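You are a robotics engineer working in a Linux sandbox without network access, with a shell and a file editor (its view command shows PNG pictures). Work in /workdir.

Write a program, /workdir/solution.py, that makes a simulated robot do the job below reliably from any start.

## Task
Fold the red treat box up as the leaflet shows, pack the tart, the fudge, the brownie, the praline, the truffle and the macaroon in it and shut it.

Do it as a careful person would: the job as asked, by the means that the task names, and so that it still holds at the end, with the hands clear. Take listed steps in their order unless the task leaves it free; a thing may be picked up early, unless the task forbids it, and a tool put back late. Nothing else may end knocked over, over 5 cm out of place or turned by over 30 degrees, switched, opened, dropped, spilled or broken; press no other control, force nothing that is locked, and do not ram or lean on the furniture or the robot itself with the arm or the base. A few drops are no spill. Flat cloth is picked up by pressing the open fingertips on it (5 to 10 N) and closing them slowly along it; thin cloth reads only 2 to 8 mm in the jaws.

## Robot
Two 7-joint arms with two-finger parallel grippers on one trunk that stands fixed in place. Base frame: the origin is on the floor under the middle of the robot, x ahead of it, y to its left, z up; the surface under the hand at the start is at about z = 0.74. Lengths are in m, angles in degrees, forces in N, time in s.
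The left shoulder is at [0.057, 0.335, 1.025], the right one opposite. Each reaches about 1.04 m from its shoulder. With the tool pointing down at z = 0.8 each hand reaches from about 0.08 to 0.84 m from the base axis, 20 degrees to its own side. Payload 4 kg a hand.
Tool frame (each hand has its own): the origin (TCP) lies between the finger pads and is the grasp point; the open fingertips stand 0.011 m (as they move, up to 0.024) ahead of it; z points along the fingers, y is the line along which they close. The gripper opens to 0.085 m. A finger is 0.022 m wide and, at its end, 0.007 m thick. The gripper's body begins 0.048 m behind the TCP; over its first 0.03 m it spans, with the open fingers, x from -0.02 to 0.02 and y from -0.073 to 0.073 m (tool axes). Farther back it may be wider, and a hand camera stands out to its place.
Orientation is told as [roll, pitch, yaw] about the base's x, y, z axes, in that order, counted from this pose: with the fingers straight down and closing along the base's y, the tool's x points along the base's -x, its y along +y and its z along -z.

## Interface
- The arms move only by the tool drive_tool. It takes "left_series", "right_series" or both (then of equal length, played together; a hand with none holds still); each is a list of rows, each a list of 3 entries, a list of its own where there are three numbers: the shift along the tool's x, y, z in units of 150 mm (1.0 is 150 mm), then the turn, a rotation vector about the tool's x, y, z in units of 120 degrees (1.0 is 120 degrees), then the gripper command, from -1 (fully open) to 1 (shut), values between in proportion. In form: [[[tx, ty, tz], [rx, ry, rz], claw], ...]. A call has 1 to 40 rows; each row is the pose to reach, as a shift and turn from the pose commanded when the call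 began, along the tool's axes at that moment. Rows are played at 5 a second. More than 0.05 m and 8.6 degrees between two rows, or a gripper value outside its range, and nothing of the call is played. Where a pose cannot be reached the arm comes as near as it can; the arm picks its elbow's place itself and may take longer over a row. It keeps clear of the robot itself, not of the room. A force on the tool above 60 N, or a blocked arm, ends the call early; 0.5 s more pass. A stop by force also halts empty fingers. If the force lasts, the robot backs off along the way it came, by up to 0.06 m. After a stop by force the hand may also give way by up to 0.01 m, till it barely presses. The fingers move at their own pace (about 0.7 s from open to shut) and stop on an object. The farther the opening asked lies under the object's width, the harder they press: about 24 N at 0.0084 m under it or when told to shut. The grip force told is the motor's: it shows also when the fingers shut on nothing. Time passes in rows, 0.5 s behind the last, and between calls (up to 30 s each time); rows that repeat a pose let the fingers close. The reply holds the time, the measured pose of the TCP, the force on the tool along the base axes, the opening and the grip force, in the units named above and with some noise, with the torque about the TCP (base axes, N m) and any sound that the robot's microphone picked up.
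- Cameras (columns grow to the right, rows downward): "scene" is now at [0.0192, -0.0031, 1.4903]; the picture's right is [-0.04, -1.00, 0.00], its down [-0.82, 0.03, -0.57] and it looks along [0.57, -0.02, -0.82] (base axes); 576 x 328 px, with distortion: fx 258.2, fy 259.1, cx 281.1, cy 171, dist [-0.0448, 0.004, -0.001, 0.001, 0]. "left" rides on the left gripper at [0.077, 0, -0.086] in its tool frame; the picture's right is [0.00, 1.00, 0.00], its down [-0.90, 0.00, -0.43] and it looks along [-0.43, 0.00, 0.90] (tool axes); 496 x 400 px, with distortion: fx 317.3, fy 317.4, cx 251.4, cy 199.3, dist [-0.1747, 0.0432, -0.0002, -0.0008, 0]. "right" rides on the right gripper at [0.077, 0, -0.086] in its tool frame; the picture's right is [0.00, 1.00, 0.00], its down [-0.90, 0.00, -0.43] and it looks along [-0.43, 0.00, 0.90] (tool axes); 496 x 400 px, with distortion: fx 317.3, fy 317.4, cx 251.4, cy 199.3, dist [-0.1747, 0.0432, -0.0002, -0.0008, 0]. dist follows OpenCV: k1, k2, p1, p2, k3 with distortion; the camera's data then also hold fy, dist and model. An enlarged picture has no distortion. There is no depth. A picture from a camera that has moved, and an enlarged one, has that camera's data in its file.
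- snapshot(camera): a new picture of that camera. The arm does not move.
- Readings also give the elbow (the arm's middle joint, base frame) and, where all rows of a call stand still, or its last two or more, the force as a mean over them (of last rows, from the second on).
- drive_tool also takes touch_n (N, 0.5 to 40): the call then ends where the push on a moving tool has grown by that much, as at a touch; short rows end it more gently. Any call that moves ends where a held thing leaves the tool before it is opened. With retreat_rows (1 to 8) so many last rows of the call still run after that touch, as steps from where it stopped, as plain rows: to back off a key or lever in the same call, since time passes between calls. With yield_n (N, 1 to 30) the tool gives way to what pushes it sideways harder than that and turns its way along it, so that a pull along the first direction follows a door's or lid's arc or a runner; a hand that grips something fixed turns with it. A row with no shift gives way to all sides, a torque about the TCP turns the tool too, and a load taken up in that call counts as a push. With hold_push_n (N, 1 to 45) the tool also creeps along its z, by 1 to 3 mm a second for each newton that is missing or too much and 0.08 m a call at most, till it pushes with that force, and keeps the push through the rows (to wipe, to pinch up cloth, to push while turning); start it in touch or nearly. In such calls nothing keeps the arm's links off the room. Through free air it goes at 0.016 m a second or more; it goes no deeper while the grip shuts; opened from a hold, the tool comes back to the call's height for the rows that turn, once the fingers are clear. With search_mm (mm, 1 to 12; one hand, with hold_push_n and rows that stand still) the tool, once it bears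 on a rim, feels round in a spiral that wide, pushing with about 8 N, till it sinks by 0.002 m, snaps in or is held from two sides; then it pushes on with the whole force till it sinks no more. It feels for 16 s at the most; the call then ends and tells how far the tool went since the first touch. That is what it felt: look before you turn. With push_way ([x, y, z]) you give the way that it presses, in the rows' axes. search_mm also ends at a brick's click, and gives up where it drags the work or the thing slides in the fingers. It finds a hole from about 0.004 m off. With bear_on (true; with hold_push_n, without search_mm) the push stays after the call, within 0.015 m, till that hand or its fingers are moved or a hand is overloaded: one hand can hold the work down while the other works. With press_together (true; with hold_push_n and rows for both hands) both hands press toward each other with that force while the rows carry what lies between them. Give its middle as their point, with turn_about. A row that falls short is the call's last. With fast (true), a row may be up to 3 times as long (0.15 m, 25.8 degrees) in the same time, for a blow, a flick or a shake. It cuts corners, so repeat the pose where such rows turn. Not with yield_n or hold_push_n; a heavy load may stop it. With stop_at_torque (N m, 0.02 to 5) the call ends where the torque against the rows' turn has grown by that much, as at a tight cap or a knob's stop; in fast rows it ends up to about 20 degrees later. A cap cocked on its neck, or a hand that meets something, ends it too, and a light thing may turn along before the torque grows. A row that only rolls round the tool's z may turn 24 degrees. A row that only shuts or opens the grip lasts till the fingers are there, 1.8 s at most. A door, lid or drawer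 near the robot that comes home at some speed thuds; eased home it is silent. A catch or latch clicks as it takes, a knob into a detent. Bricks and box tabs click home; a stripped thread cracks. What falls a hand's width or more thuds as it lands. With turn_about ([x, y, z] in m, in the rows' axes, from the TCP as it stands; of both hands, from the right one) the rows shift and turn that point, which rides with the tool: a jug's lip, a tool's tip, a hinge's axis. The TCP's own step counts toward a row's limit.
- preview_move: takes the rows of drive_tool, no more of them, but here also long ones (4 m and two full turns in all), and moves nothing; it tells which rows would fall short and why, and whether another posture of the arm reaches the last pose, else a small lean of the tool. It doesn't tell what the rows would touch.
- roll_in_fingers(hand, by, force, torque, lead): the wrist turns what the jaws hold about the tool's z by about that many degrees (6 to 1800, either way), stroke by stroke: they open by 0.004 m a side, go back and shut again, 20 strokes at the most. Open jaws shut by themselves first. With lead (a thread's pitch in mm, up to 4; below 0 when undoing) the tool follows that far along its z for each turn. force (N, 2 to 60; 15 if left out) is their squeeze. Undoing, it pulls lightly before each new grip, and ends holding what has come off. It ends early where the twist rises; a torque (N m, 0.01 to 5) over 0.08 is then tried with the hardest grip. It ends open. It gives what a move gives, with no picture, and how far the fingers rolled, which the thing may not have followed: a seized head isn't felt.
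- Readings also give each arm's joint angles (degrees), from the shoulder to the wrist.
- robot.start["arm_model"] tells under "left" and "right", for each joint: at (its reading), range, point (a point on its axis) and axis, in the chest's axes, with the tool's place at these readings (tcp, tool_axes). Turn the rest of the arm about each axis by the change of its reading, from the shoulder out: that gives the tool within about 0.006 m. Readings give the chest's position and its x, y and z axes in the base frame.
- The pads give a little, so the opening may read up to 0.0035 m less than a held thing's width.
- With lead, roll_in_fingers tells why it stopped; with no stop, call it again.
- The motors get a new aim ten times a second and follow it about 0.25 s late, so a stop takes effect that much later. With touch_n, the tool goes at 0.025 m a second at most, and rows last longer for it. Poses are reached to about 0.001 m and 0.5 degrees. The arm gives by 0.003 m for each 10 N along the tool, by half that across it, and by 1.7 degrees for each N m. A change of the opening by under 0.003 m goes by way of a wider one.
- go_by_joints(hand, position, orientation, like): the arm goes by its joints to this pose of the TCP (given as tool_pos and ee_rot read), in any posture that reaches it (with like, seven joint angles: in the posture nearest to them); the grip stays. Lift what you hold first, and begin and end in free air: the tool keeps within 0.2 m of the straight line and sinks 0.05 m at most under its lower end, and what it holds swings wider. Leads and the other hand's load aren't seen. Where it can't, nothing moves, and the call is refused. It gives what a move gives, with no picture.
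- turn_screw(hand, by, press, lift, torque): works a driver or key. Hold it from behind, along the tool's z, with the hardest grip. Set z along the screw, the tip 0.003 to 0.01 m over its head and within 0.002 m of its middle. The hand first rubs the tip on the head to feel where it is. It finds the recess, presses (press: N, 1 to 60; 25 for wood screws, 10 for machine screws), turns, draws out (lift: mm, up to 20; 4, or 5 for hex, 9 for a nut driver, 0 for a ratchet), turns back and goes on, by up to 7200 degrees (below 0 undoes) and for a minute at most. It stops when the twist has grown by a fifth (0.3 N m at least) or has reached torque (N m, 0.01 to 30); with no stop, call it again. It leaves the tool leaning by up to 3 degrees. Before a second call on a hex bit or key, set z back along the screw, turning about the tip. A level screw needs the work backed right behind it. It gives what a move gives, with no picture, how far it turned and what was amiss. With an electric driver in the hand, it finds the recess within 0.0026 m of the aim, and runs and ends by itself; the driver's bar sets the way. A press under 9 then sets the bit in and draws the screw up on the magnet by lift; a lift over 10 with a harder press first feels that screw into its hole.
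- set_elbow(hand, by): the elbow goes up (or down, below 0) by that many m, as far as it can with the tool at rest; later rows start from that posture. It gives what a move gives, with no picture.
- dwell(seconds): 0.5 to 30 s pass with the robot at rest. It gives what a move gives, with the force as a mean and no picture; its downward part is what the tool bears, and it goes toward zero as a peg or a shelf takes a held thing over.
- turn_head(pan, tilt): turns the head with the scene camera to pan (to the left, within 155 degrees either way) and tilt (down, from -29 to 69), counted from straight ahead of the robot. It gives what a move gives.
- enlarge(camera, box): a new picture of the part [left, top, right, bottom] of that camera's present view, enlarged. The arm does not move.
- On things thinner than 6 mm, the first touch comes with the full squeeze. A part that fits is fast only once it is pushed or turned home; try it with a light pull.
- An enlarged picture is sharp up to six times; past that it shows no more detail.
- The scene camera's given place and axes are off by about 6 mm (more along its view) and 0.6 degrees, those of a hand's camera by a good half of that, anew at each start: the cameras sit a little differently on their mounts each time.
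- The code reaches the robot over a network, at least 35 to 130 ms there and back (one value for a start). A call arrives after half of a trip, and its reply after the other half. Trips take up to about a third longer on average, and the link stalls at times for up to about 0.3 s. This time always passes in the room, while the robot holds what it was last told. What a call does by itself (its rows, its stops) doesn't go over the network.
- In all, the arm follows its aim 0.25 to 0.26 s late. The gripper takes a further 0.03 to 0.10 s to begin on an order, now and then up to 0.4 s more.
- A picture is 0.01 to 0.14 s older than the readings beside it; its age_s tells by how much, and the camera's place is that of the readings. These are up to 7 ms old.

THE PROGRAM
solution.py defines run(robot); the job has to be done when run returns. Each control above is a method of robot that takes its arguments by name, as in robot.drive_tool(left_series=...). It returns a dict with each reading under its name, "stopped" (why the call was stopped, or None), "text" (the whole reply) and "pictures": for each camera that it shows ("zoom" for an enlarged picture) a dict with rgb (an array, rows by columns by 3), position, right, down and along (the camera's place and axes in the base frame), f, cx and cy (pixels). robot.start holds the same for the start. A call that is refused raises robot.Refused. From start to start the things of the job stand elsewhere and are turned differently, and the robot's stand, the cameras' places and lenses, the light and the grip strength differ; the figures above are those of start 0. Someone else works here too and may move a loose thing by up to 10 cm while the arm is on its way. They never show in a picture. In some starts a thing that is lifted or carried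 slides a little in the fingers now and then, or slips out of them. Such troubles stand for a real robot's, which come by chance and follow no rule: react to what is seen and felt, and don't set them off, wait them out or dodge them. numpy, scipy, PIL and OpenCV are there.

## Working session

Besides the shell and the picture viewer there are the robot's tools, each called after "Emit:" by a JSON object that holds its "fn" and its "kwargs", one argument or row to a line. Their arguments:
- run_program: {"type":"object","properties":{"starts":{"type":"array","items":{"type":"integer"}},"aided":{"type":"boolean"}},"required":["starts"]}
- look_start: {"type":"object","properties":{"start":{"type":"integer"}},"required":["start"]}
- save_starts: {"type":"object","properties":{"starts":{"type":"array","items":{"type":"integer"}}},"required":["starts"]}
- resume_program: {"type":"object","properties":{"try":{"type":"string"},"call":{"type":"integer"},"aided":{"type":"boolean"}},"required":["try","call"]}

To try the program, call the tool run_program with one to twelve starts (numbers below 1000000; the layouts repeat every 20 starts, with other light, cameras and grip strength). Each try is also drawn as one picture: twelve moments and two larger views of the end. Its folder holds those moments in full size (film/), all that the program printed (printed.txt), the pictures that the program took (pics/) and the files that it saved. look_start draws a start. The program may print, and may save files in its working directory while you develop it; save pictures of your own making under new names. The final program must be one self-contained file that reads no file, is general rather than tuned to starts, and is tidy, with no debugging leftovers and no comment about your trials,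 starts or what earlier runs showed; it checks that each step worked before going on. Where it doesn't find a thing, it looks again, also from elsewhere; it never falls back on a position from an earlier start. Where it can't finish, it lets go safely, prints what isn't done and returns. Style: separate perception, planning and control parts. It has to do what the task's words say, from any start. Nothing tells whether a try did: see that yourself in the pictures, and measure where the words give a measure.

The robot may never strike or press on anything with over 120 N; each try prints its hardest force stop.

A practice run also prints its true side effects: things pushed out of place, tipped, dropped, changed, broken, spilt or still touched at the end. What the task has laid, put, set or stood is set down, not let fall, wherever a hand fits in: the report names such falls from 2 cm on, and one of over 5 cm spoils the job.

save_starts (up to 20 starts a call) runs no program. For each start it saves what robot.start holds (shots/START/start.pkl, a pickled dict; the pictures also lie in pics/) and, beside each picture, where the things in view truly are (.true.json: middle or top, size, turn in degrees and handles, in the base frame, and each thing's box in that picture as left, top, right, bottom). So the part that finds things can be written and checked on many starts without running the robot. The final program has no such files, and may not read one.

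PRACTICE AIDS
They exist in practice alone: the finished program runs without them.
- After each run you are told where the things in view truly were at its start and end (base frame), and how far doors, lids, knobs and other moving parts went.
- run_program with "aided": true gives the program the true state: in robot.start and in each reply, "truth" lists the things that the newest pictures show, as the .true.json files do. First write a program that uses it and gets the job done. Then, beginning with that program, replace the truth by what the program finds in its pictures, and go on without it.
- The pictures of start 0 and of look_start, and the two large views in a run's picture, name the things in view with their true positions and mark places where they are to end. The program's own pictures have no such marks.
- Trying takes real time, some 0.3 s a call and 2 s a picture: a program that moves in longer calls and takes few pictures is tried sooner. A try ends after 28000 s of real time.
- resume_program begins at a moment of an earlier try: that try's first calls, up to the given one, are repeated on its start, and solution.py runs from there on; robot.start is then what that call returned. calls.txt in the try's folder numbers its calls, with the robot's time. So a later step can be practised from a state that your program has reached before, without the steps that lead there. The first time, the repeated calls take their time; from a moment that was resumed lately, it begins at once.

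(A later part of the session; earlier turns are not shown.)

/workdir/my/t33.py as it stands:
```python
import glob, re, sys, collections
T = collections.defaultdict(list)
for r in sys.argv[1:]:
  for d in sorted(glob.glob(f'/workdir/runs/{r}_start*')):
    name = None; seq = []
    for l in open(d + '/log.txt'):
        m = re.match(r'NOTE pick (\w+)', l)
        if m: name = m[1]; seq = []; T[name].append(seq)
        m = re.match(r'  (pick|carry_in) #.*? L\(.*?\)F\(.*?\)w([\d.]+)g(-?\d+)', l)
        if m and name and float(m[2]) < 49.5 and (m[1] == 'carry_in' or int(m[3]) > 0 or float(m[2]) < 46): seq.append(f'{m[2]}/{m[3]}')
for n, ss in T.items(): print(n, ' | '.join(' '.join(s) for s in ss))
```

Emit:
{"fn": "run_program", "kwargs": {
  "starts": [122,123,5041,66,67,68,69,70,71,72],
  "aided": true
}}

```text
start 122: the program ran to its end; ended at 586 s after 339 calls; force stops 0; side effects: none; picture: runs/082_start122/film.png
truly, at the start (base frame, m): red treat box middle [0.437, -0.171, 0.741], turned 160.0 degrees; tart middle [0.612, 0.185, 0.749], turned -154.0 degrees; red treat box inside top [0.437, -0.173, 0.743], turned 160.0 degrees; fudge middle [0.543, 0.307, 0.749], turned 85.0 degrees; brownie middle [0.453, 0.15, 0.749], turned -12.0 degrees; praline middle [0.466, 0.233, 0.748], turned 57.0 degrees; truffle middle [0.519, 0.098, 0.753], turned -57.0 degrees; macaroon middle [0.653, 0.094, 0.752], turned 38.0 degrees; red treat box left front ear middle [0.591, -0.096, 0.741], turned to -0.0 degrees (shut 90.0, open 0.0); red treat box front wall middle [0.48, -0.054, 0.741], turned to -0.0 degrees (shut 90.0, open 0.0); red treat box left side middle [0.55, -0.212, 0.741], turned to 0.0 degrees (shut 90.0, open 0.0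); red treat box wall top middle [0.49, -0.025, 0.741], turned to -0.0 degrees (shut 90.0, open 0.0); red treat box inner wall middle [0.5, 0.003, 0.741], turned to -0.0 degrees (shut 90.0, open 0.0); box leaflet middle [0.778, -0.207, 0.873], turned -75.0 degrees; red treat box right front ear middle [0.367, -0.016, 0.741], turned to -0.0 degrees (shut 90.0, open 0.0); red treat box right side middle [0.325, -0.131, 0.741], turned to 0.0 degrees (shut 90.0, open 0.0)
truly, at the end (base frame, m): red treat box middle [0.443, -0.131, 0.741], turned 179.0 degrees; tart middle [0.391, -0.107, 0.752], turned -155.0 degrees; red treat box inside top [0.443, -0.132, 0.743], turned 179.0 degrees; fudge middle [0.394, -0.169, 0.752], turned -1.0 degrees; brownie middle [0.444, -0.105, 0.752], turned -1.0 degrees; praline middle [0.497, -0.108, 0.751], turned 56.0 degrees; truffle middle [0.496, -0.167, 0.756], turned -55.0 degrees; macaroon middle [0.438, -0.166, 0.755], turned 37.0 degrees; red treat box wall top middle [0.444, -0.037, 0.797], turned to 80.9 degrees (shut 90.0, open 0.0); red treat box front wall middle [0.444, -0.034, 0.769], turned to 89.6 degrees (shut 90.0, open 0.0); red treat box right front ear middle [0.382, -0.036, 0.769], turned to 89.6 degrees (shut 90.0, open 0.0); red treat box right back ear middle [0.38, -0.223, 0.769], turned to 89.5 degrees (shut 90.0, open 0.0); red treat box lid flap middle [0.444, -0.045, 0.777], turned to 88.4 degrees (shut 90.0, open 0.0); red treat box inner wall middle [0.444, -0.041, 0.77], turned to 98.2 degrees (shut 90.0, open 0.0); red treat box back wall middle [0.442, -0.228, 0.769], turned to 87.6 degrees (shut 90.0, open 0.0); red treat box left front ear middle [0.507, -0.038, 0.769], turned to 89.6 degrees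 (shut 90.0, open 0.0)
truly, parts that move: red treat box left front ear turns from 90 (shut) to 0 (open) degrees: -0 at the start, -73.2 to 162.9 on the way, 89.6 at the end; red treat box front wall turns from 90 (shut) to 0 (open) degrees: -0 at the start, -0.1 to 90.5 on the way, 89.6 at the end; red treat box left side turns from 90 (shut) to 0 (open) degrees: 0 at the start, 0 to 159.4 on the way, 89.5 at the end; red treat box wall top turns from 90 (shut) to 0 (open) degrees: -0 at the start, -0.5 to 96.8 on the way, 80.9 at the end; red treat box inner wall turns from 90 (shut) to 0 (open) degrees: -0 at the start, -0 to 109.9 on the way, 98.2 at the end; red treat box right front ear turns from 90 (shut) to 0 (open) degrees: -0 at the start, -69.6 to 160.2 on the way, 89.6 at the end; red treat box right side turns from 90 (shut) to 0 (open) degrees: 0 at the start, 0 to 158.7 on the way, 89.5 at the end; red treat box lid flap turns from 90 (shut) to 0 (open) degrees: 0 at the start, 0 to 142.7 on the way, 88.4 at the end

start 123: the program ran to its end; ended at 571 s after 348 calls; force stops 0; side effects: none; picture: runs/082_start123/film.png
truly, at the start (base frame, m): red treat box middle [0.548, -0.241, 0.741], turned 155.0 degrees; tart middle [0.509, 0.318, 0.749], turned 100.0 degrees; red treat box inside top [0.548, -0.243, 0.743], turned 155.0 degrees; fudge middle [0.434, 0.185, 0.749], turned -109.0 degrees; brownie middle [0.426, 0.322, 0.749], turned 40.0 degrees; praline middle [0.623, 0.183, 0.748], turned 153.0 degrees; truffle middle [0.466, 0.045, 0.753], turned 161.0 degrees; macaroon middle [0.57, 0.085, 0.752], turned -174.0 degrees; red treat box right front ear middle [0.491, -0.08, 0.741], turned to -0.0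 degrees (shut 90.0, open 0.0); red treat box right side middle [0.44, -0.191, 0.741], turned to 0.0 degrees (shut 90.0, open 0.0); red treat box front wall middle [0.6, -0.128, 0.741], turned to -0.0 degrees (shut 90.0, open 0.0); red treat box wall top middle [0.613, -0.1, 0.741], turned to -0.0 degrees (shut 90.0, open 0.0); red treat box inner wall middle [0.626, -0.072, 0.741], turned to -0.0 degrees (shut 90.0, open 0.0); red treat box right back ear middle [0.389, -0.303, 0.741], turned to 0.0 degrees (shut 90.0, open 0.0); red treat box back wall middle [0.497, -0.354, 0.741], turned to -0.0 degrees (shut 90.0, open 0.0); red treat box left front ear middle [0.708, -0.179, 0.741], turned to -0.0 degrees (shut 90.0, open 0.0)
truly, at the end (base frame, m): red treat box middle [0.528, -0.115, 0.741], turned 178.0 degrees; tart middle [0.478, -0.09, 0.752], turned 99.0 degrees; red treat box inside top [0.528, -0.117, 0.743], turned 178.0 degrees; fudge middle [0.475, -0.149, 0.752], turned 178.0 degrees; brownie middle [0.529, -0.09, 0.752], turned -2.0 degrees; praline middle [0.585, -0.093, 0.751], turned 152.0 degrees; truffle middle [0.583, -0.152, 0.756], turned 159.0 degrees; macaroon middle [0.527, -0.15, 0.755], turned -176.0 degrees; red treat box wall top middle [0.531, -0.022, 0.797], turned to 78.7 degrees (shut 90.0, open 0.0); red treat box right front ear middle [0.469, -0.02, 0.769], turned to 89.6 degrees (shut 90.0, open 0.0); red treat box front wall middle [0.531, -0.018, 0.769], turned to 89.6 degrees (shut 90.0, open 0.0); red treat box lid flap middle [0.531, -0.03, 0.777], turned to 88.3 degrees (shut 90.0, open 0.0); red treat box inner wall middle [0.531, -0.025, 0.771], turned to 100.4 degrees (shut 90.0, open 0.0); red treat box right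 back ear middle [0.463, -0.206, 0.769], turned to 89.5 degrees (shut 90.0, open 0.0)
truly, parts that move: red treat box right front ear turns from 90 (shut) to 0 (open) degrees: -0 at the start, -70.7 to 161.5 on the way, 89.6 at the end; red treat box right side turns from 90 (shut) to 0 (open) degrees: 0 at the start, 0 to 159 on the way, 89.5 at the end; red treat box front wall turns from 90 (shut) to 0 (open) degrees: -0 at the start, -0.1 to 90.6 on the way, 89.6 at the end; red treat box wall top turns from 90 (shut) to 0 (open) degrees: -0 at the start, -0.2 to 81.4 on the way, 78.7 at the end; red treat box inner wall turns from 90 (shut) to 0 (open) degrees: -0 at the start, -0 to 131.7 on the way, 100.4 at the end; red treat box right back ear turns from 90 (shut) to 0 (open) degrees: 0 at the start, -70.7 to 162.6 on the way, 89.5 at the end; red treat box back wall turns from 90 (shut) to 0 (open) degrees: -0 at the start, -0.1 to 90.5 on the way, 87.6 at the end; red treat box left front ear turns from 90 (shut) to 0 (open) degrees: -0 at the start, -70.9 to 162.4 on the way, 89.6 at the end

start 5041: the program ran to its end; ended at 659 s after 400 calls; force stops 0; side effects: none; picture: runs/082_start5041/film.png
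truly, at the start (base frame, m): red treat box middle [0.593, -0.314, 0.741], turned 134.0 degrees; tart middle [0.579, -0.024, 0.749], turned -151.0 degrees; red treat box inside top [0.592, -0.316, 0.743], turned 134.0 degrees; fudge middle [0.484, -0.03, 0.749], turned -93.0 degrees; brownie middle [0.601, 0.083, 0.749], turned -140.0 degrees; praline middle [0.525, 0.28, 0.748], turned 69.0 degrees; truffle middle [0.72, 0.012, 0.753], turned 141.0 degrees; macaroon middle [0.687, 0.158, 0.752], turned -67.0 degrees; red treat box right side middle [0.51, -0.229, 0.741], turned to 0.0 degrees (shut 90.0, open 0.0); red treat box right back ear middle [0.422, -0.314, 0.741], turned to 0.0 degrees (shut 90.0, open 0.0); red treat box back wall middle [0.504, -0.401, 0.741], turned to -0.0 degrees (shut 90.0, open 0.0); red treat box right front ear middle [0.599, -0.144, 0.741], turned to 0.0 degrees (shut 90.0, open 0.0); red treat box right lid wing middle [0.34, -0.408, 0.741], turned to 0.0 degrees (shut 90.0, open 0.0); red treat box front wall middle [0.683, -0.228, 0.741], turned to -0.0 degrees (shut 90.0, open 0.0); red treat box wall top middle [0.705, -0.207, 0.741], turned to -0.0 degrees (shut 90.0, open 0.0); red treat box lid middle [0.418, -0.484, 0.741], turned to -0.0 degrees (shut 90.0, open 0.0)
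truly, at the end (base frame, m): red treat box middle [0.566, -0.194, 0.741], turned -178.0 degrees; tart middle [0.511, -0.174, 0.752], turned -152.0 degrees; red treat box inside top [0.566, -0.196, 0.743], turned -178.0 degrees; fudge middle [0.516, -0.234, 0.752], turned -178.0 degrees; brownie middle [0.567, -0.171, 0.752], turned -178.0 degrees; praline middle [0.614, -0.171, 0.751], turned 75.0 degrees; truffle middle [0.62, -0.235, 0.756], turned 143.0 degrees; macaroon middle [0.565, -0.232, 0.755], turned -65.0 degrees; red treat box right back ear middle [0.507, -0.29, 0.769], turned to 89.5 degrees (shut 90.0, open 0.0); red treat box back wall middle [0.569, -0.292, 0.769], turned to 87.6 degrees (shut 90.0, open 0.0); red treat box right lid wing middle [0.479, -0.201, 0.776], turned to 90.8 degrees (shut 90.0, open 0.0)
truly, parts that move: red treat box right side turns from 90 (shut) to 0 (open) degrees: 0 at the start, 0 to 158.8 on the way, 89.5 at the end; red treat box right back ear turns from 90 (shut) to 0 (open) degrees: 0 at the start, -70.1 to 160 on the way, 89.5 at the end; red treat box back wall turns from 90 (shut) to 0 (open) degrees: -0 at the start, -0.1 to 90.5 on the way, 87.6 at the end; red treat box right front ear turns from 90 (shut) to 0 (open) degrees: 0 at the start, -70.1 to 162.3 on the way, 89.7 at the end; red treat box right lid wing turns from 90 (shut) to 0 (open) degrees: 0 at the start, 0 to 155 on the way, 90.8 at the end; red treat box front wall turns from 90 (shut) to 0 (open) degrees: -0 at the start, -0 to 90.5 on the way, 89.5 at the end; red treat box wall top turns from 90 (shut) to 0 (open) degrees: -0 at the start, -0.5 to 97.8 on the way, 82.2 at the end; red treat box lid turns from 90 (shut) to 0 (open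) degrees: -0 at the start, -0.7 to 92.2 on the way, 91.3 at the end

start 66: the program ran to its end; ended at 583 s after 356 calls; force stops 0; side effects: none; picture: runs/082_start66/film.png
truly, at the start (base frame, m): red treat box middle [0.477, -0.211, 0.741], turned -169.0 degrees; tart middle [0.417, 0.244, 0.749], turned 156.0 degrees; red treat box inside top [0.478, -0.213, 0.743], turned -169.0 degrees; fudge middle [0.506, 0.313, 0.749], turned -129.0 degrees; brownie middle [0.352, 0.078, 0.749], turned 163.0 degrees; praline middle [0.417, 0.157, 0.748], turned -168.0 degrees; truffle middle [0.613, 0.078, 0.753], turned -160.0 degrees; macaroon middle [0.522, 0.115, 0.752], turned 99.0 degrees; red treat box front wall middle [0.454, -0.089, 0.741], turned to -0.0 degrees (shut 90.0, open 0.0); red treat box wall top middle [0.448, -0.059, 0.741], turned to -0.0 degrees (shut 90.0, open 0.0); red treat box inner wall middle [0.443, -0.029, 0.741], turned to -0.0 degrees (shut 90.0, open 0.0); red treat box right front ear middle [0.338, -0.113, 0.741], turned to -0.0 degrees (shut 90.0, open 0.0); red treat box left front ear middle [0.571, -0.069, 0.741], turned to -0.0 degrees (shut 90.0, open 0.0); red treat box right side middle [0.36, -0.233, 0.741], turned to 0.0 degrees (shut 90.0, open 0.0); red treat box left side middle [0.594, -0.189, 0.741], turned to 0.0 degrees (shut 90.0, open 0.0); red treat box back wall middle [0.501, -0.333, 0.741], turned to -0.0 degrees (shut 90.0, open 0.0)
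truly, at the end (base frame, m): red treat box middle [0.458, -0.112, 0.741], turned 180.0 degrees; tart middle [0.406, -0.089, 0.752], turned 154.0 degrees; red treat box inside top [0.458, -0.114, 0.743], turned 180.0 degrees; fudge middle [0.406, -0.149, 0.752], turned 180.0 degrees; brownie middle [0.459, -0.086, 0.752], turned 180.0 degrees; praline middle [0.512, -0.089, 0.751], turned -169.0 degrees; truffle middle [0.513, -0.15, 0.756], turned -160.0 degrees; macaroon middle [0.455, -0.148, 0.755], turned 84.0 degrees; red treat box wall top middle [0.458, -0.019, 0.797], turned to 86.2 degrees (shut 90.0, open 0.0); red treat box right front ear middle [0.395, -0.019, 0.769], turned to 89.6 degrees (shut 90.0, open 0.0); red treat box front wall middle [0.458, -0.016, 0.769], turned to 89.5 degrees (shut 90.0, open 0.0); red treat box lid flap middle [0.458, -0.027, 0.777], turned to 88.4 degrees (shut 90.0, open 0.0); red treat box inner wall middle [0.458, -0.023, 0.77], turned to 93.0 degrees (shut 90.0, open 0.0); red treat box left front ear middle [0.52, -0.019, 0.769], turned to 89.6 degrees (shut 90.0, open 0.0); red treat box right back ear middle [0.395, -0.206, 0.769], turned to 89.5 degrees (shut 90.0, open 0.0); red treat box back wall middle [0.457, -0.21, 0.769], turned to 87.6 degrees (shut 90.0, open 0.0)
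truly, parts that move: red treat box front wall turns from 90 (shut) to 0 (open) degrees: -0 at the start, -0 to 90.5 on the way, 89.5 at the end; red treat box wall top turns from 90 (shut) to 0 (open) degrees: -0 at the start, -0.2 to 97 on the way, 86.2 at the end; red treat box inner wall turns from 90 (shut) to 0 (open) degrees: -0 at the start, -0 to 109.6 on the way, 93 at the end; red treat box right front ear turns from 90 (shut) to 0 (open) degrees: -0 at the start, -69.9 to 158.8 on the way, 89.6 at the end; red treat box left front ear turns from 90 (shut) to 0 (open) degrees: -0 at the start, -73.7 to 161.9 on the way, 89.6 at the end; red treat box right side turns from 90 (shut) to 0 (open) degrees: 0 at the start, 0 to 158.7 on the way, 89.5 at the end; red treat box left side turns from 90 (shut) to 0 (open) degrees: 0 at the start, 0 to 159.6 on the way, 89.5 at the end; red treat box back wall turns from 90 (shut) to 0 (open) degrees: -0 at the start, -0.1 to 90.5 on the way, 87.6 at the end

start 67: the program ran to its end; ended at 584 s after 339 calls; force stops 0; side effects: none; picture: runs/082_start67/film.png
truly, at the start (base frame, m): red treat box middle [0.392, -0.073, 0.741], turned 172.0 degrees; tart middle [0.493, 0.206, 0.749], turned 84.0 degrees; red treat box inside top [0.392, -0.075, 0.743], turned 172.0 degrees; fudge middle [0.359, 0.362, 0.749], turned -80.0 degrees; brownie middle [0.243, 0.082, 0.749], turned 68.0 degrees; praline middle [0.385, 0.229, 0.748], turned 122.0 degrees; truffle middle [0.584, 0.225, 0.753], turned 52.0 degrees; macaroon middle [0.283, 0.174, 0.752], turned -164.0 degrees; red treat box front wall middle [0.409, 0.05, 0.741], turned to -0.0 degrees (shut 90.0, open 0.0); red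 treat box right side middle [0.274, -0.057, 0.741], turned to 0.0 degrees (shut 90.0, open 0.0); red treat box wall top middle [0.413, 0.081, 0.741], turned to -0.0 degrees (shut 90.0, open 0.0); red treat box right front ear middle [0.29, 0.064, 0.741], turned to -0.0 degrees (shut 90.0, open 0.0); red treat box left side middle [0.51, -0.089, 0.741], turned to 0.0 degrees (shut 90.0, open 0.0); red treat box inner wall middle [0.417, 0.111, 0.741], turned to -0.0 degrees (shut 90.0, open 0.0); red treat box back wall middle [0.376, -0.196, 0.741], turned to -0.0 degrees (shut 90.0, open 0.0); red treat box left front ear middle [0.526, 0.033, 0.741], turned to -0.0 degrees (shut 90.0, open 0.0)
truly, at the end (base frame, m): red treat box middle [0.392, -0.153, 0.741], turned 180.0 degrees; tart middle [0.337, -0.128, 0.752], turned 83.0 degrees; red treat box inside top [0.392, -0.155, 0.743], turned 180.0 degrees; fudge middle [0.343, -0.19, 0.752], turned 0.0 degrees; brownie middle [0.397, -0.128, 0.752], turned 90.0 degrees; praline middle [0.443, -0.131, 0.751], turned 122.0 degrees; truffle middle [0.445, -0.194, 0.756], turned 51.0 degrees; macaroon middle [0.391, -0.188, 0.755], turned -164.0 degrees; red treat box back wall middle [0.392, -0.251, 0.769], turned to 87.6 degrees (shut 90.0, open 0.0); red treat box right back ear middle [0.329, -0.246, 0.769], turned to 89.5 degrees (shut 90.0, open 0.0); red treat box left back ear middle [0.454, -0.247, 0.769], turned to 89.5 degrees (shut 90.0, open 0.0); red treat box wall top middle [0.392, -0.06, 0.797], turned to 81.3 degrees (shut 90.0, open 0.0); red treat box front wall middle [0.392, -0.056, 0.769], turned to 89.6 degrees (shut 90.0, open 0.0); red treat box lid flap middle [0.392, -0.068, 0.777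], turned to 88.3 degrees (shut 90.0, open 0.0); red treat box inner wall middle [0.392, -0.063, 0.77], turned to 97.8 degrees (shut 90.0, open 0.0); red treat box left front ear middle [0.455, -0.06, 0.769], turned to 89.6 degrees (shut 90.0, open 0.0)
truly, parts that move: red treat box front wall turns from 90 (shut) to 0 (open) degrees: -0 at the start, -0 to 90.5 on the way, 89.6 at the end; red treat box right side turns from 90 (shut) to 0 (open) degrees: 0 at the start, 0 to 158.9 on the way, 89.5 at the end; red treat box wall top turns from 90 (shut) to 0 (open) degrees: -0 at the start, -0.3 to 96.9 on the way, 81.3 at the end; red treat box right front ear turns from 90 (shut) to 0 (open) degrees: -0 at the start, -70.9 to 156.4 on the way, 89.6 at the end; red treat box left side turns from 90 (shut) to 0 (open) degrees: 0 at the start, 0 to 158.5 on the way, 89.5 at the end; red treat box inner wall turns from 90 (shut) to 0 (open) degrees: -0 at the start, -0 to 109.2 on the way, 97.8 at the end; red treat box back wall turns from 90 (shut) to 0 (open) degrees: -0 at the start, -0.5 to 90.5 on the way, 87.6 at the end; red treat box left front ear turns from 90 (shut) to 0 (open) degrees: -0 at the start, -69.3 to 158.3 on the way, 89.6 at the end

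start 68: the program ran to its end; ended at 569 s after 341 calls; force stops 0; side effects: none; picture: runs/082_start68/film.png
truly, at the start (base frame, m): red treat box middle [0.524, -0.184, 0.741], turned -174.0 degrees; tart middle [0.533, 0.26, 0.749], turned -105.0 degrees; red treat box inside top [0.525, -0.186, 0.743], turned -174.0 degrees; fudge middle [0.635, 0.168, 0.749], turned -112.0 degrees; brownie middle [0.495, 0.184, 0.749], turned -86.0 degrees; praline middle [0.745, 0.172, 0.748], turned -171.0 degrees; truffle middle [0.654, 0.067, 0.753], turned -13.0 degrees; macaroon middle [0.711, 0.276, 0.752], turned 21.0 degrees; red treat box right front ear middle [0.393, -0.075, 0.741], turned to -0.0 degrees (shut 90.0, open 0.0); red treat box front wall middle [0.511, -0.06, 0.741], turned to -0.0 degrees (shut 90.0, open 0.0); red treat box wall top middle [0.508, -0.03, 0.741], turned to -0.0 degrees (shut 90.0, open 0.0); red treat box right side middle [0.406, -0.197, 0.741], turned to 0.0 degrees (shut 90.0, open 0.0); red treat box inner wall middle [0.504, 0.0, 0.741], turned to -0.0 degrees (shut 90.0, open 0.0); red treat box left front ear middle [0.629, -0.049, 0.741], turned to -0.0 degrees (shut 90.0, open 0.0); red treat box left side middle [0.643, -0.171, 0.741], turned to 0.0 degrees (shut 90.0, open 0.0); red treat box right back ear middle [0.42, -0.319, 0.741], turned to 0.0 degrees (shut 90.0, open 0.0)
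truly, at the end (base frame, m): red treat box middle [0.518, -0.079, 0.741], turned -179.0 degrees; tart middle [0.468, -0.054, 0.752], turned -114.0 degrees; red treat box inside top [0.518, -0.081, 0.743], turned -179.0 degrees; fudge middle [0.466, -0.115, 0.752], turned -179.0 degrees; brownie middle [0.52, -0.053, 0.752], turned -90.0 degrees; praline middle [0.574, -0.054, 0.751], turned -171.0 degrees; truffle middle [0.574, -0.115, 0.756], turned -12.0 degrees; macaroon middle [0.52, -0.115, 0.755], turned 22.0 degrees; red treat box wall top middle [0.517, 0.014, 0.797], turned to 77.8 degrees (shut 90.0, open 0.0); red treat box right front ear middle [0.455, 0.014, 0.769], turned to 89.6 degrees (shut 90.0, open 0.0); red treat box front wall middle [0.517, 0.018, 0.769], turned to 89.6 degrees (shut 90.0, open 0.0); red treat box lid flap middle [0.518, 0.006, 0.776], turned to 88.2 degrees (shut 90.0, open 0.0); red treat box inner wall middle [0.517, 0.011, 0.771], turned to 101.3 degrees (shut 90.0, open 0.0); red treat box left front ear middle [0.58, 0.015, 0.769], turned to 89.6 degrees (shut 90.0, open 0.0)
truly, parts that move: red treat box right front ear turns from 90 (shut) to 0 (open) degrees: -0 at the start, -69.6 to 161.6 on the way, 89.6 at the end; red treat box front wall turns from 90 (shut) to 0 (open) degrees: -0 at the start, -0 to 90.5 on the way, 89.6 at the end; red treat box wall top turns from 90 (shut) to 0 (open) degrees: -0 at the start, -0.2 to 80.2 on the way, 77.8 at the end; red treat box right side turns from 90 (shut) to 0 (open) degrees: 0 at the start, 0 to 158.6 on the way, 89.5 at the end; red treat box inner wall turns from 90 (shut) to 0 (open) degrees: -0 at the start, -0 to 125.5 on the way, 101.3 at the end;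 red treat box left front ear turns from 90 (shut) to 0 (open) degrees: -0 at the start, -72.9 to 161.6 on the way, 89.6 at the end; red treat box left side turns from 90 (shut) to 0 (open) degrees: 0 at the start, 0 to 159.7 on the way, 89.5 at the end; red treat box right back ear turns from 90 (shut) to 0 (open) degrees: 0 at the start, -69.6 to 162 on the way, 89.5 at the end

start 69: the program ran to its end; ended at 571 s after 338 calls; force stops 0; side effects: none; picture: runs/082_start69/film.png
truly, at the start (base frame, m): red treat box middle [0.506, -0.067, 0.741], turned 175.0 degrees; tart middle [0.437, 0.217, 0.749], turned 148.0 degrees; red treat box inside top [0.506, -0.069, 0.743], turned 175.0 degrees; fudge middle [0.276, 0.125, 0.749], turned 27.0 degrees; brownie middle [0.524, 0.392, 0.749], turned -73.0 degrees; praline middle [0.553, 0.217, 0.748], turned 117.0 degrees; truffle middle [0.462, 0.323, 0.753], turned 58.0 degrees; macaroon middle [0.309, 0.271, 0.752], turned -110.0 degrees; red treat box right side middle [0.387, -0.056, 0.741], turned to 0.0 degrees (shut 90.0, open 0.0); red treat box right front ear middle [0.399, 0.066, 0.741], turned to -0.0 degrees (shut 90.0, open 0.0); red treat box right back ear middle [0.376, -0.178, 0.741], turned to 0.0 degrees (shut 90.0, open 0.0); red treat box front wall middle [0.517, 0.057, 0.741], turned to -0.0 degrees (shut 90.0, open 0.0); red treat box back wall middle [0.494, -0.191, 0.741], turned to -0.0 degrees (shut 90.0, open 0.0); red treat box wall top middle [0.52, 0.087, 0.741], turned to -0.0 degrees (shut 90.0, open 0.0); red treat box inner wall middle [0.523, 0.118, 0.741], turned to -0.0 degrees (shut 90.0, open 0.0); red treat box left side middle [0.625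, -0.078, 0.741], turned to 0.0 degrees (shut 90.0, open 0.0)
truly, at the end (base frame, m): red treat box middle [0.449, -0.123, 0.741], turned 180.0 degrees; tart middle [0.398, -0.101, 0.752], turned 148.0 degrees; red treat box inside top [0.449, -0.125, 0.743], turned 180.0 degrees; fudge middle [0.397, -0.163, 0.752], turned -1.0 degrees; brownie middle [0.451, -0.097, 0.752], turned -91.0 degrees; praline middle [0.503, -0.101, 0.751], turned 116.0 degrees; truffle middle [0.502, -0.16, 0.756], turned 57.0 degrees; macaroon middle [0.448, -0.159, 0.755], turned -110.0 degrees; red treat box wall top middle [0.45, -0.03, 0.797], turned to 81.0 degrees (shut 90.0, open 0.0); red treat box right front ear middle [0.387, -0.03, 0.769], turned to 89.6 degrees (shut 90.0, open 0.0); red treat box front wall middle [0.45, -0.027, 0.769], turned to 89.6 degrees (shut 90.0, open 0.0); red treat box inner wall middle [0.45, -0.034, 0.77], turned to 98.2 degrees (shut 90.0, open 0.0); red treat box lid flap middle [0.45, -0.038, 0.776], turned to 88.1 degrees (shut 90.0, open 0.0); red treat box right back ear middle [0.387, -0.217, 0.769], turned to 89.5 degrees (shut 90.0, open 0.0); red treat box left front ear middle [0.512, -0.03, 0.769], turned to 89.6 degrees (shut 90.0, open 0.0); red treat box back wall middle [0.449, -0.221, 0.769], turned to 87.6 degrees (shut 90.0, open 0.0)
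truly, parts that move: red treat box right side turns from 90 (shut) to 0 (open) degrees: 0 at the start, 0 to 158.2 on the way, 89.5 at the end; red treat box right front ear turns from 90 (shut) to 0 (open) degrees: -0 at the start, -67.7 to 160.5 on the way, 89.6 at the end; red treat box right back ear turns from 90 (shut) to 0 (open) degrees: 0 at the start, -67.6 to 159.9 on the way, 89.5 at the end; red treat box front wall turns from 90 (shut) to 0 (open) degrees: -0 at the start, -0 to 90.5 on the way, 89.6 at the end; red treat box back wall turns from 90 (shut) to 0 (open) degrees: -0 at the start, -0.2 to 90.5 on the way, 87.6 at the end; red treat box wall top turns from 90 (shut) to 0 (open) degrees: -0 at the start, -0.3 to 96.9 on the way, 81 at the end; red treat box inner wall turns from 90 (shut) to 0 (open) degrees: -0 at the start, -0 to 109.1 on the way, 98.2 at the end; red treat box left side turns from 90 (shut) to 0 (open) degrees: 0 at the start, 0 to 158.9 on the way, 89.5 at the end

start 70: the program ran to its end; ended at 582 s after 351 calls; force stops 0; side effects: none; picture: runs/082_start70/film.png
truly, at the start (base frame, m): red treat box middle [0.45, -0.132, 0.741], turned 171.0 degrees; tart middle [0.591, 0.328, 0.749], turned -175.0 degrees; red treat box inside top [0.45, -0.134, 0.743], turned 171.0 degrees; fudge middle [0.522, 0.254, 0.749], turned 47.0 degrees; brownie middle [0.602, 0.048, 0.749], turned 14.0 degrees; praline middle [0.507, 0.136, 0.748], turned -26.0 degrees; truffle middle [0.709, 0.222, 0.753], turned -99.0 degrees; macaroon middle [0.631, 0.144, 0.752], turned -4.0 degrees; red treat box back wall middle [0.431, -0.255, 0.741], turned to -0.0 degrees (shut 90.0, open 0.0); red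 treat box right side middle [0.332, -0.114, 0.741], turned to -0.0 degrees (shut 90.0, open 0.0); red treat box left side middle [0.568, -0.15, 0.741], turned to -0.0 degrees (shut 90.0, open 0.0); red treat box front wall middle [0.469, -0.009, 0.741], turned to -0.0 degrees (shut 90.0, open 0.0); red treat box right back ear middle [0.313, -0.235, 0.741], turned to 0.0 degrees (shut 90.0, open 0.0); red treat box left back ear middle [0.549, -0.271, 0.741], turned to 0.0 degrees (shut 90.0, open 0.0); red treat box wall top middle [0.473, 0.021, 0.741], turned to -0.0 degrees (shut 90.0, open 0.0); red treat box right front ear middle [0.351, 0.007, 0.741], turned to -0.0 degrees (shut 90.0, open 0.0)
truly, at the end (base frame, m): red treat box middle [0.478, -0.105, 0.741], turned 180.0 degrees; tart middle [0.426, -0.08, 0.752], turned -176.0 degrees; red treat box inside top [0.478, -0.107, 0.743], turned 180.0 degrees; fudge middle [0.426, -0.139, 0.752], turned 0.0 degrees; brownie middle [0.478, -0.078, 0.752], turned -1.0 degrees; praline middle [0.533, -0.081, 0.751], turned -26.0 degrees; truffle middle [0.532, -0.142, 0.756], turned -100.0 degrees; macaroon middle [0.477, -0.14, 0.755], turned -4.0 degrees; red treat box wall top middle [0.479, -0.012, 0.797], turned to 78.1 degrees (shut 90.0, open 0.0); red treat box right front ear middle [0.417, -0.011, 0.769], turned to 89.6 degrees (shut 90.0, open 0.0); red treat box front wall middle [0.479, -0.008, 0.769], turned to 89.6 degrees (shut 90.0, open 0.0); red treat box lid flap middle [0.479, -0.02, 0.777], turned to 88.3 degrees (shut 90.0, open 0.0); red treat box inner wall middle [0.479, -0.015, 0.771], turned to 101.0 degrees (shut 90.0, open 0.0); red treat box left front ear middle [0.541, -0.012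, 0.769], turned to 89.6 degrees (shut 90.0, open 0.0); red treat box right back ear middle [0.415, -0.198, 0.769], turned to 89.5 degrees (shut 90.0, open 0.0)
truly, parts that move: red treat box back wall turns from 90 (shut) to 0 (open) degrees: -0 at the start, -0.1 to 90.5 on the way, 87.6 at the end; red treat box right side turns from 90 (shut) to 0 (open) degrees: -0 at the start, -0 to 158.5 on the way, 89.5 at the end; red treat box left side turns from 90 (shut) to 0 (open) degrees: -0 at the start, -0 to 159.5 on the way, 89.5 at the end; red treat box front wall turns from 90 (shut) to 0 (open) degrees: -0 at the start, -0 to 90.6 on the way, 89.6 at the end; red treat box right back ear turns from 90 (shut) to 0 (open) degrees: 0 at the start, -69.4 to 161.2 on the way, 89.5 at the end; red treat box left back ear turns from 90 (shut) to 0 (open) degrees: 0 at the start, -73.4 to 163.7 on the way, 89.5 at the end; red treat box wall top turns from 90 (shut) to 0 (open) degrees: -0 at the start, -0.3 to 80.8 on the way, 78.1 at the end; red treat box right front ear turns from 90 (shut) to 0 (open) degrees: -0 at the start, -69.5 to 160.2 on the way, 89.6 at the end

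start 71: the program ran to its end; ended at 599 s after 358 calls; force stops 1, the hardest at 60 N; side effects: none; picture: runs/082_start71/film.png
truly, at the start (base frame, m): red treat box middle [0.468, -0.211, 0.741], turned -179.0 degrees; tart middle [0.474, 0.208, 0.749], turned 84.0 degrees; red treat box inside top [0.468, -0.212, 0.743], turned -179.0 degrees; fudge middle [0.549, 0.266, 0.749], turned -138.0 degrees; brownie middle [0.519, 0.113, 0.749], turned 0.0 degrees; praline middle [0.344, 0.115, 0.748], turned 152.0 degrees; truffle middle [0.393, 0.221, 0.753], turned 4.0 degrees; macaroon middle [0.6, 0.045, 0.752], turned -170.0 degrees; red treat box front wall middle [0.466, -0.086, 0.741], turned to -0.0 degrees (shut 90.0, open 0.0); red treat box wall top middle [0.465, -0.056, 0.741], turned to -0.0 degrees (shut 90.0, open 0.0); red treat box inner wall middle [0.464, -0.025, 0.741], turned to -0.0 degrees (shut 90.0, open 0.0); red treat box right front ear middle [0.347, -0.091, 0.741], turned to -0.0 degrees (shut 90.0, open 0.0); red treat box left front ear middle [0.585, -0.085, 0.741], turned to -0.0 degrees (shut 90.0, open 0.0); red treat box right side middle [0.349, -0.213, 0.741], turned to 0.0 degrees (shut 90.0, open 0.0); red treat box left side middle [0.588, -0.208, 0.741], turned to 0.0 degrees (shut 90.0, open 0.0); red treat box back wall middle [0.471, -0.335, 0.741], turned to -0.0 degrees (shut 90.0, open 0.0)
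truly, at the end (base frame, m): red treat box middle [0.461, -0.104, 0.741], turned -178.0 degrees; tart middle [0.41, -0.082, 0.752], turned 84.0 degrees; red treat box inside top [0.461, -0.105, 0.743], turned -178.0 degrees; fudge middle [0.409, -0.142, 0.752], turned -178.0 degrees; brownie middle [0.461, -0.077, 0.752], turned 2.0 degrees; praline middle [0.514, -0.077, 0.751], turned 154.0 degrees; truffle middle [0.514, -0.139, 0.756], turned 5.0 degrees; macaroon middle [0.461, -0.137, 0.755], turned -168.0 degrees; red treat box wall top middle [0.458, -0.01, 0.797], turned to 78.4 degrees (shut 90.0, open 0.0); red treat box right front ear middle [0.396, -0.013, 0.769], turned to 89.6 degrees (shut 90.0, open 0.0); red treat box front wall middle [0.458, -0.007, 0.769], turned to 89.6 degrees (shut 90.0, open 0.0); red treat box lid flap middle [0.458, -0.019, 0.777], turned to 88.4 degrees (shut 90.0, open 0.0); red treat box inner wall middle [0.458, -0.014, 0.771], turned to 100.8 degrees (shut 90.0, open 0.0); red treat box left front ear middle [0.52, -0.008, 0.769], turned to 89.6 degrees (shut 90.0, open 0.0); red treat box right back ear middle [0.402, -0.199, 0.769], turned to 89.5 degrees (shut 90.0, open 0.0); red treat box back wall middle [0.464, -0.201, 0.769], turned to 87.6 degrees (shut 90.0, open 0.0)
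truly, parts that move: red treat box front wall turns from 90 (shut) to 0 (open) degrees: -0 at the start, -0 to 90.5 on the way, 89.6 at the end; red treat box wall top turns from 90 (shut) to 0 (open) degrees: -0 at the start, -0 to 80.3 on the way, 78.4 at the end; red treat box inner wall turns from 90 (shut) to 0 (open) degrees: -0 at the start, -0 to 129.4 on the way, 100.8 at the end; red treat box right front ear turns from 90 (shut) to 0 (open) degrees: -0 at the start, -68.8 to 161.9 on the way, 89.6 at the end; red treat box left front ear turns from 90 (shut) to 0 (open) degrees: -0 at the start, -68.7 to 160.2 on the way, 89.6 at the end; red treat box right side turns from 90 (shut) to 0 (open) degrees: 0 at the start, 0 to 158.3 on the way, 89.5 at the end; red treat box left side turns from 90 (shut) to 0 (open) degrees: 0 at the start, 0 to 158.1 on the way, 89.5 at the end; red treat box back wall turns from 90 (shut) to 0 (open) degrees: -0 at the start, -0.1 to 90.5 on the way, 87.6 at the end

start 72: the program ran to its end; ended at 591 s after 348 calls; force stops 0; side effects: none; picture: runs/082_start72/film.png
truly, at the start (base frame, m): red treat box middle [0.507, -0.091, 0.741], turned 152.0 degrees; tart middle [0.516, 0.359, 0.749], turned -73.0 degrees; red treat box inside top [0.506, -0.093, 0.743], turned 152.0 degrees; fudge middle [0.674, 0.292, 0.749], turned -149.0 degrees; brownie middle [0.608, 0.174, 0.749], turned 109.0 degrees; praline middle [0.44, 0.22, 0.748], turned -169.0 degrees; truffle middle [0.734, 0.188, 0.753], turned 169.0 degrees; macaroon middle [0.422, 0.339, 0.752], turned 120.0 degrees; red treat box left side middle [0.612, -0.147, 0.741], turned to -0.0 degrees (shut 90.0, open 0.0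); red treat box front wall middle [0.565, 0.019, 0.741], turned to -0.0 degrees (shut 90.0, open 0.0); red treat box back wall middle [0.449, -0.201, 0.741], turned to -0.0 degrees (shut 90.0, open 0.0); red treat box left front ear middle [0.669, -0.038, 0.741], turned to -0.0 degrees (shut 90.0, open 0.0); red treat box right side middle [0.402, -0.036, 0.741], turned to 0.0 degrees (shut 90.0, open 0.0); red treat box wall top middle [0.579, 0.046, 0.741], turned to -0.0 degrees (shut 90.0, open 0.0); red treat box left back ear middle [0.555, -0.255, 0.741], turned to 0.0 degrees (shut 90.0, open 0.0); red treat box inner wall middle [0.593, 0.073, 0.741], turned to -0.0 degrees (shut 90.0, open 0.0)
truly, at the end (base frame, m): red treat box middle [0.519, -0.062, 0.741], turned 179.0 degrees; tart middle [0.467, -0.038, 0.752], turned -77.0 degrees; red treat box inside top [0.519, -0.063, 0.743], turned 179.0 degrees; fudge middle [0.47, -0.098, 0.752], turned 179.0 degrees; brownie middle [0.521, -0.036, 0.752], turned 89.0 degrees; praline middle [0.573, -0.04, 0.751], turned -170.0 degrees; truffle middle [0.572, -0.099, 0.756], turned 169.0 degrees; macaroon middle [0.518, -0.097, 0.755], turned 119.0 degrees; red treat box wall top middle [0.521, 0.032, 0.797], turned to 82.3 degrees (shut 90.0, open 0.0); red treat box front wall middle [0.521, 0.035, 0.769], turned to 89.5 degrees (shut 90.0, open 0.0); red treat box lid flap middle [0.521, 0.024, 0.776], turned to 88.1 degrees (shut 90.0, open 0.0); red treat box inner wall middle [0.521, 0.028, 0.77], turned to 96.9 degrees (shut 90.0, open 0.0); red treat box left front ear middle [0.583, 0.031, 0.769], turned to 89.6 degrees (shut 90.0, open 0.0); red treat box right lid wing middle [0.432, -0.064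, 0.776], turned to 89.6 degrees (shut 90.0, open 0.0); red treat box right side middle [0.428, -0.06, 0.769], turned to 89.5 degrees (shut 90.0, open 0.0); red treat box lid middle [0.519, -0.069, 0.798], turned to 91.6 degrees (shut 90.0, open 0.0)
truly, parts that move: red treat box left side turns from 90 (shut) to 0 (open) degrees: -0 at the start, -0 to 158.9 on the way, 89.5 at the end; red treat box front wall turns from 90 (shut) to 0 (open) degrees: -0 at the start, -0.1 to 90.5 on the way, 89.5 at the end; red treat box back wall turns from 90 (shut) to 0 (open) degrees: -0 at the start, -0.3 to 90.5 on the way, 87.6 at the end; red treat box left front ear turns from 90 (shut) to 0 (open) degrees: -0 at the start, -70.6 to 163.1 on the way, 89.6 at the end; red treat box right side turns from 90 (shut) to 0 (open) degrees: 0 at the start, 0 to 158.2 on the way, 89.5 at the end; red treat box wall top turns from 90 (shut) to 0 (open) degrees: -0 at the start, -0.3 to 97.4 on the way, 82.3 at the end; red treat box left back ear turns from 90 (shut) to 0 (open) degrees: 0 at the start, -70.6 to 162.6 on the way, 89.5 at the end; red treat box inner wall turns from 90 (shut) to 0 (open) degrees: -0 at the start, -0 to 109.1 on the way, 96.9 at the end
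```

```bash
cd /workdir; cp -r src my/src_082; grep -n "limit\|FAIL" runs/082_start71/log.txt | head -20; python3 my/t33.py 082; grep "held thing left\|has_lost" runs/082*/log.txt | head
```

```text
106:  press_tabs_home #120 t184 L(3,93,17)F(0,4,4)w12.7g20 R(-0,-54,3)F(-1,-2,3) | fbe=84 ffe=90 fw=90 iw=125 nbe=85 nfe=90 wt=48 box(-1,1,0) stops so far: 1, the hardest at 60 N stopped in row 2 (right hand): the force on the tool passed its limit at 60 N (the readings are from after the stop); the commanded pose is now the measured one
107:FAIL try Failure('stopped in row 2 (right hand): the force on the tool passed its limit at 60 N (the readings are from after the  press_tabs_home:1604 <- fold_front:1640 J 45,56,-6,68,7,58,-54 -33,49,-39,112,18,29,-9
tart 43.7/1 | 43.1/2 | 43.1/1 | 43.1/2 | 42.6/2 | 43.1/2 | 43.4/2 | 43.4/2 | 42.9/2 | 43.2/1
fudge 34.1/12 | 33.9/12 | 33.8/12 | 34.0/10 | 33.8/16 | 34.3/10 | 34.0/13 | 34.4/15 | 33.8/18 | 34.1/10
brownie 39.2/1 | 40.3/1 | 40.7/1 | 39.2/2 | 39.2/2 | 40.5/1 | 40.3/1 | 38.9/1 | 40.4/1 | 40.9/1
praline 47.1/10 | 46.6/7 | 47.5/13 | 47.9/11 | 47.4/15 | 47.5/11 | 47.4/13 | 46.5/11 | 47.1/12 | 48.0/13
truffle 32.6/10 | 45.9/0 32.5/11 | 32.8/12 | 32.5/7 | 32.1/11 | 32.7/10 | 32.1/11 | 45.9/0 32.7/11 | 32.2/11 | 32.8/10
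macaroon 40.7/11 | 40.5/11 | 40.7/12 | 37.3/0 35.1/0 33.7/0 | 40.4/10 | 40.9/16 | 40.4/9 | 40.2/12 | 40.3/14 | 40.8/15 | 40.9/11
runs/082_start122/log.txt:  roll_inner_wall #125 t199 L(1,86,55)F(0,1,4)w33.2g0 R(-3,-55,3)F(-0,-6,32) | fbe=82 ffe=91 fw=90 iw=33 nbe=81 nfe=93 wt=55 box(-1,0,1) stopped in row 2 (left hand): the held thing left the tool; the commanded pose is now the measured one
runs/082_start122/log.txt:  roll_inner_wall #127 t202 L(1,88,49)F(0,-0,4)w26.8g0 R(-3,-55,3)F(1,-6,30) | fbe=82 ffe=89 fw=87 iw=30 nbe=81 nfe=89 wt=78 box(-1,0,1) stopped in row 2 (left hand): the held thing left the tool; the commanded pose is now the measured one
runs/082_start122/log.txt:  roll_inner_wall #128 t203 L(1,87,52)F(-0,1,2)w26.3g1 R(-3,-54,3)F(0,-5,30) | fbe=82 ffe=90 fw=88 iw=29 nbe=81 nfe=90 wt=73 box(-1,0,1) stopped in row 1 (left hand): the held thing left the tool; the commanded pose is now the measured one
runs/082_start122/log.txt:  pick #247 t403 L(163,319,2)F(0,0,0)w43.7g1 R(1,-390,60)F(0,-1,-0) | bw=37 fwg=90 flap=77 fw=90 iw=98 lid=2 nwg=90 wt=81 box(-1,1,-0) stopped in row 4 (left hand): the held thing left the tool; the commanded pose is now the measured one
runs/082_start123/log.txt:  roll_inner_wall #129 t196 L(0,87,49)F(0,1,3)w28.4g0 R(0,-54,3)F(1,-5,32) | fbe=83 ffe=89 fw=87 iw=96 nbe=86 nfe=89 wt=18 box(-2,0,0) stopped in row 2 (left hand): the held thing left the tool; the commanded pose is now the measured one
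runs/082_start123/log.txt:  roll_inner_wall #131 t198 L(0,88,43)F(-3,3,4)w24.6g7 R(0,-54,3)F(1,-5,32) | fbe=83 ffe=89 fw=87 iw=113 nbe=86 nfe=89 wt=16 box(-2,0,0) stopped in row 2 (left hand): the held thing left the tool; the commanded pose is now the measured one
runs/082_start123/log.txt:  roll_inner_wall #133 t200 L(-0,86,34)F(-1,-1,-2)w23.8g3 R(0,-54,3)F(-0,-5,32) | fbe=83 ffe=90 fw=90 iw=126 nbe=86 nfe=90 wt=18 box(-2,0,0) stopped in row 2 (left hand): the held thing left the tool; the commanded pose is now the measured one
runs/082_start5041/log.txt:  roll_inner_wall #136 t213 L(1,86,58)F(-1,2,4)w32.8g0 R(-4,-55,3)F(1,-6,30) | fbe=84 ffe=90 fw=90 iw=37 nbe=82 nfe=90 wt=54 box(-0,1,-0) stopped in row 2 (left hand): the held thing left the tool; the commanded pose is now the measured one
runs/082_start5041/log.txt:  roll_inner_wall #138 t215 L(1,86,50)F(-0,-0,4)w29.3g1 R(-4,-55,3)F(-1,-6,32) | fbe=84 ffe=90 fw=90 iw=33 nbe=82 nfe=90 wt=74 box(-0,1,-0) stopped in row 2 (left hand): the held thing left the tool; the commanded pose is now the measured one
runs/082_start5041/log.txt:  roll_inner_wall #141 t218 L(-1,88,36)F(-1,-1,0)w25.0g6 R(-4,-54,3)F(0,-4,31) | fbe=84 ffe=90 fw=88 iw=47 nbe=82 nfe=90 wt=97 box(-0,1,-0) stopped in row 2 (left hand): the held thing left the tool; the commanded pose is now the measured one
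```

```bash
cd /workdir; cat my/final.py; wc src/*.py; ls runs | tail -15
```

```text
import re, glob
parts = [open(f).read().strip('\n') for f in sorted(glob.glob('/workdir/src/[a-f]_*.py'))]
text = '\n\n\n'.join(parts) + '\n'
assert not re.search(r'\blog\(', text.replace('np.log(', '')), 'log left'
assert 'truth' not in text and 'open(' not in text
open('/workdir/solution.py', 'w').write(text)
print(len(text.splitlines()), 'lines; longest', max(map(len, text.splitlines())))
   126    445   3711 src/a_geometry.py
   181   1172   9496 src/b_model.py
   458   3026  24814 src/c_perception.py
   334   2613  19599 src/d_planning.py
   104    853   8047 src/dev.py
   158    921   8355 src/e_control.py
   705   3904  38035 src/f_job.py
  2066  12934 112057 total
079_start123
080_start10
080_start17
080_start3
081_start10
082_start122
082_start123
082_start5041
082_start66
082_start67
082_start68
082_start69
082_start70
082_start71
082_start72
```

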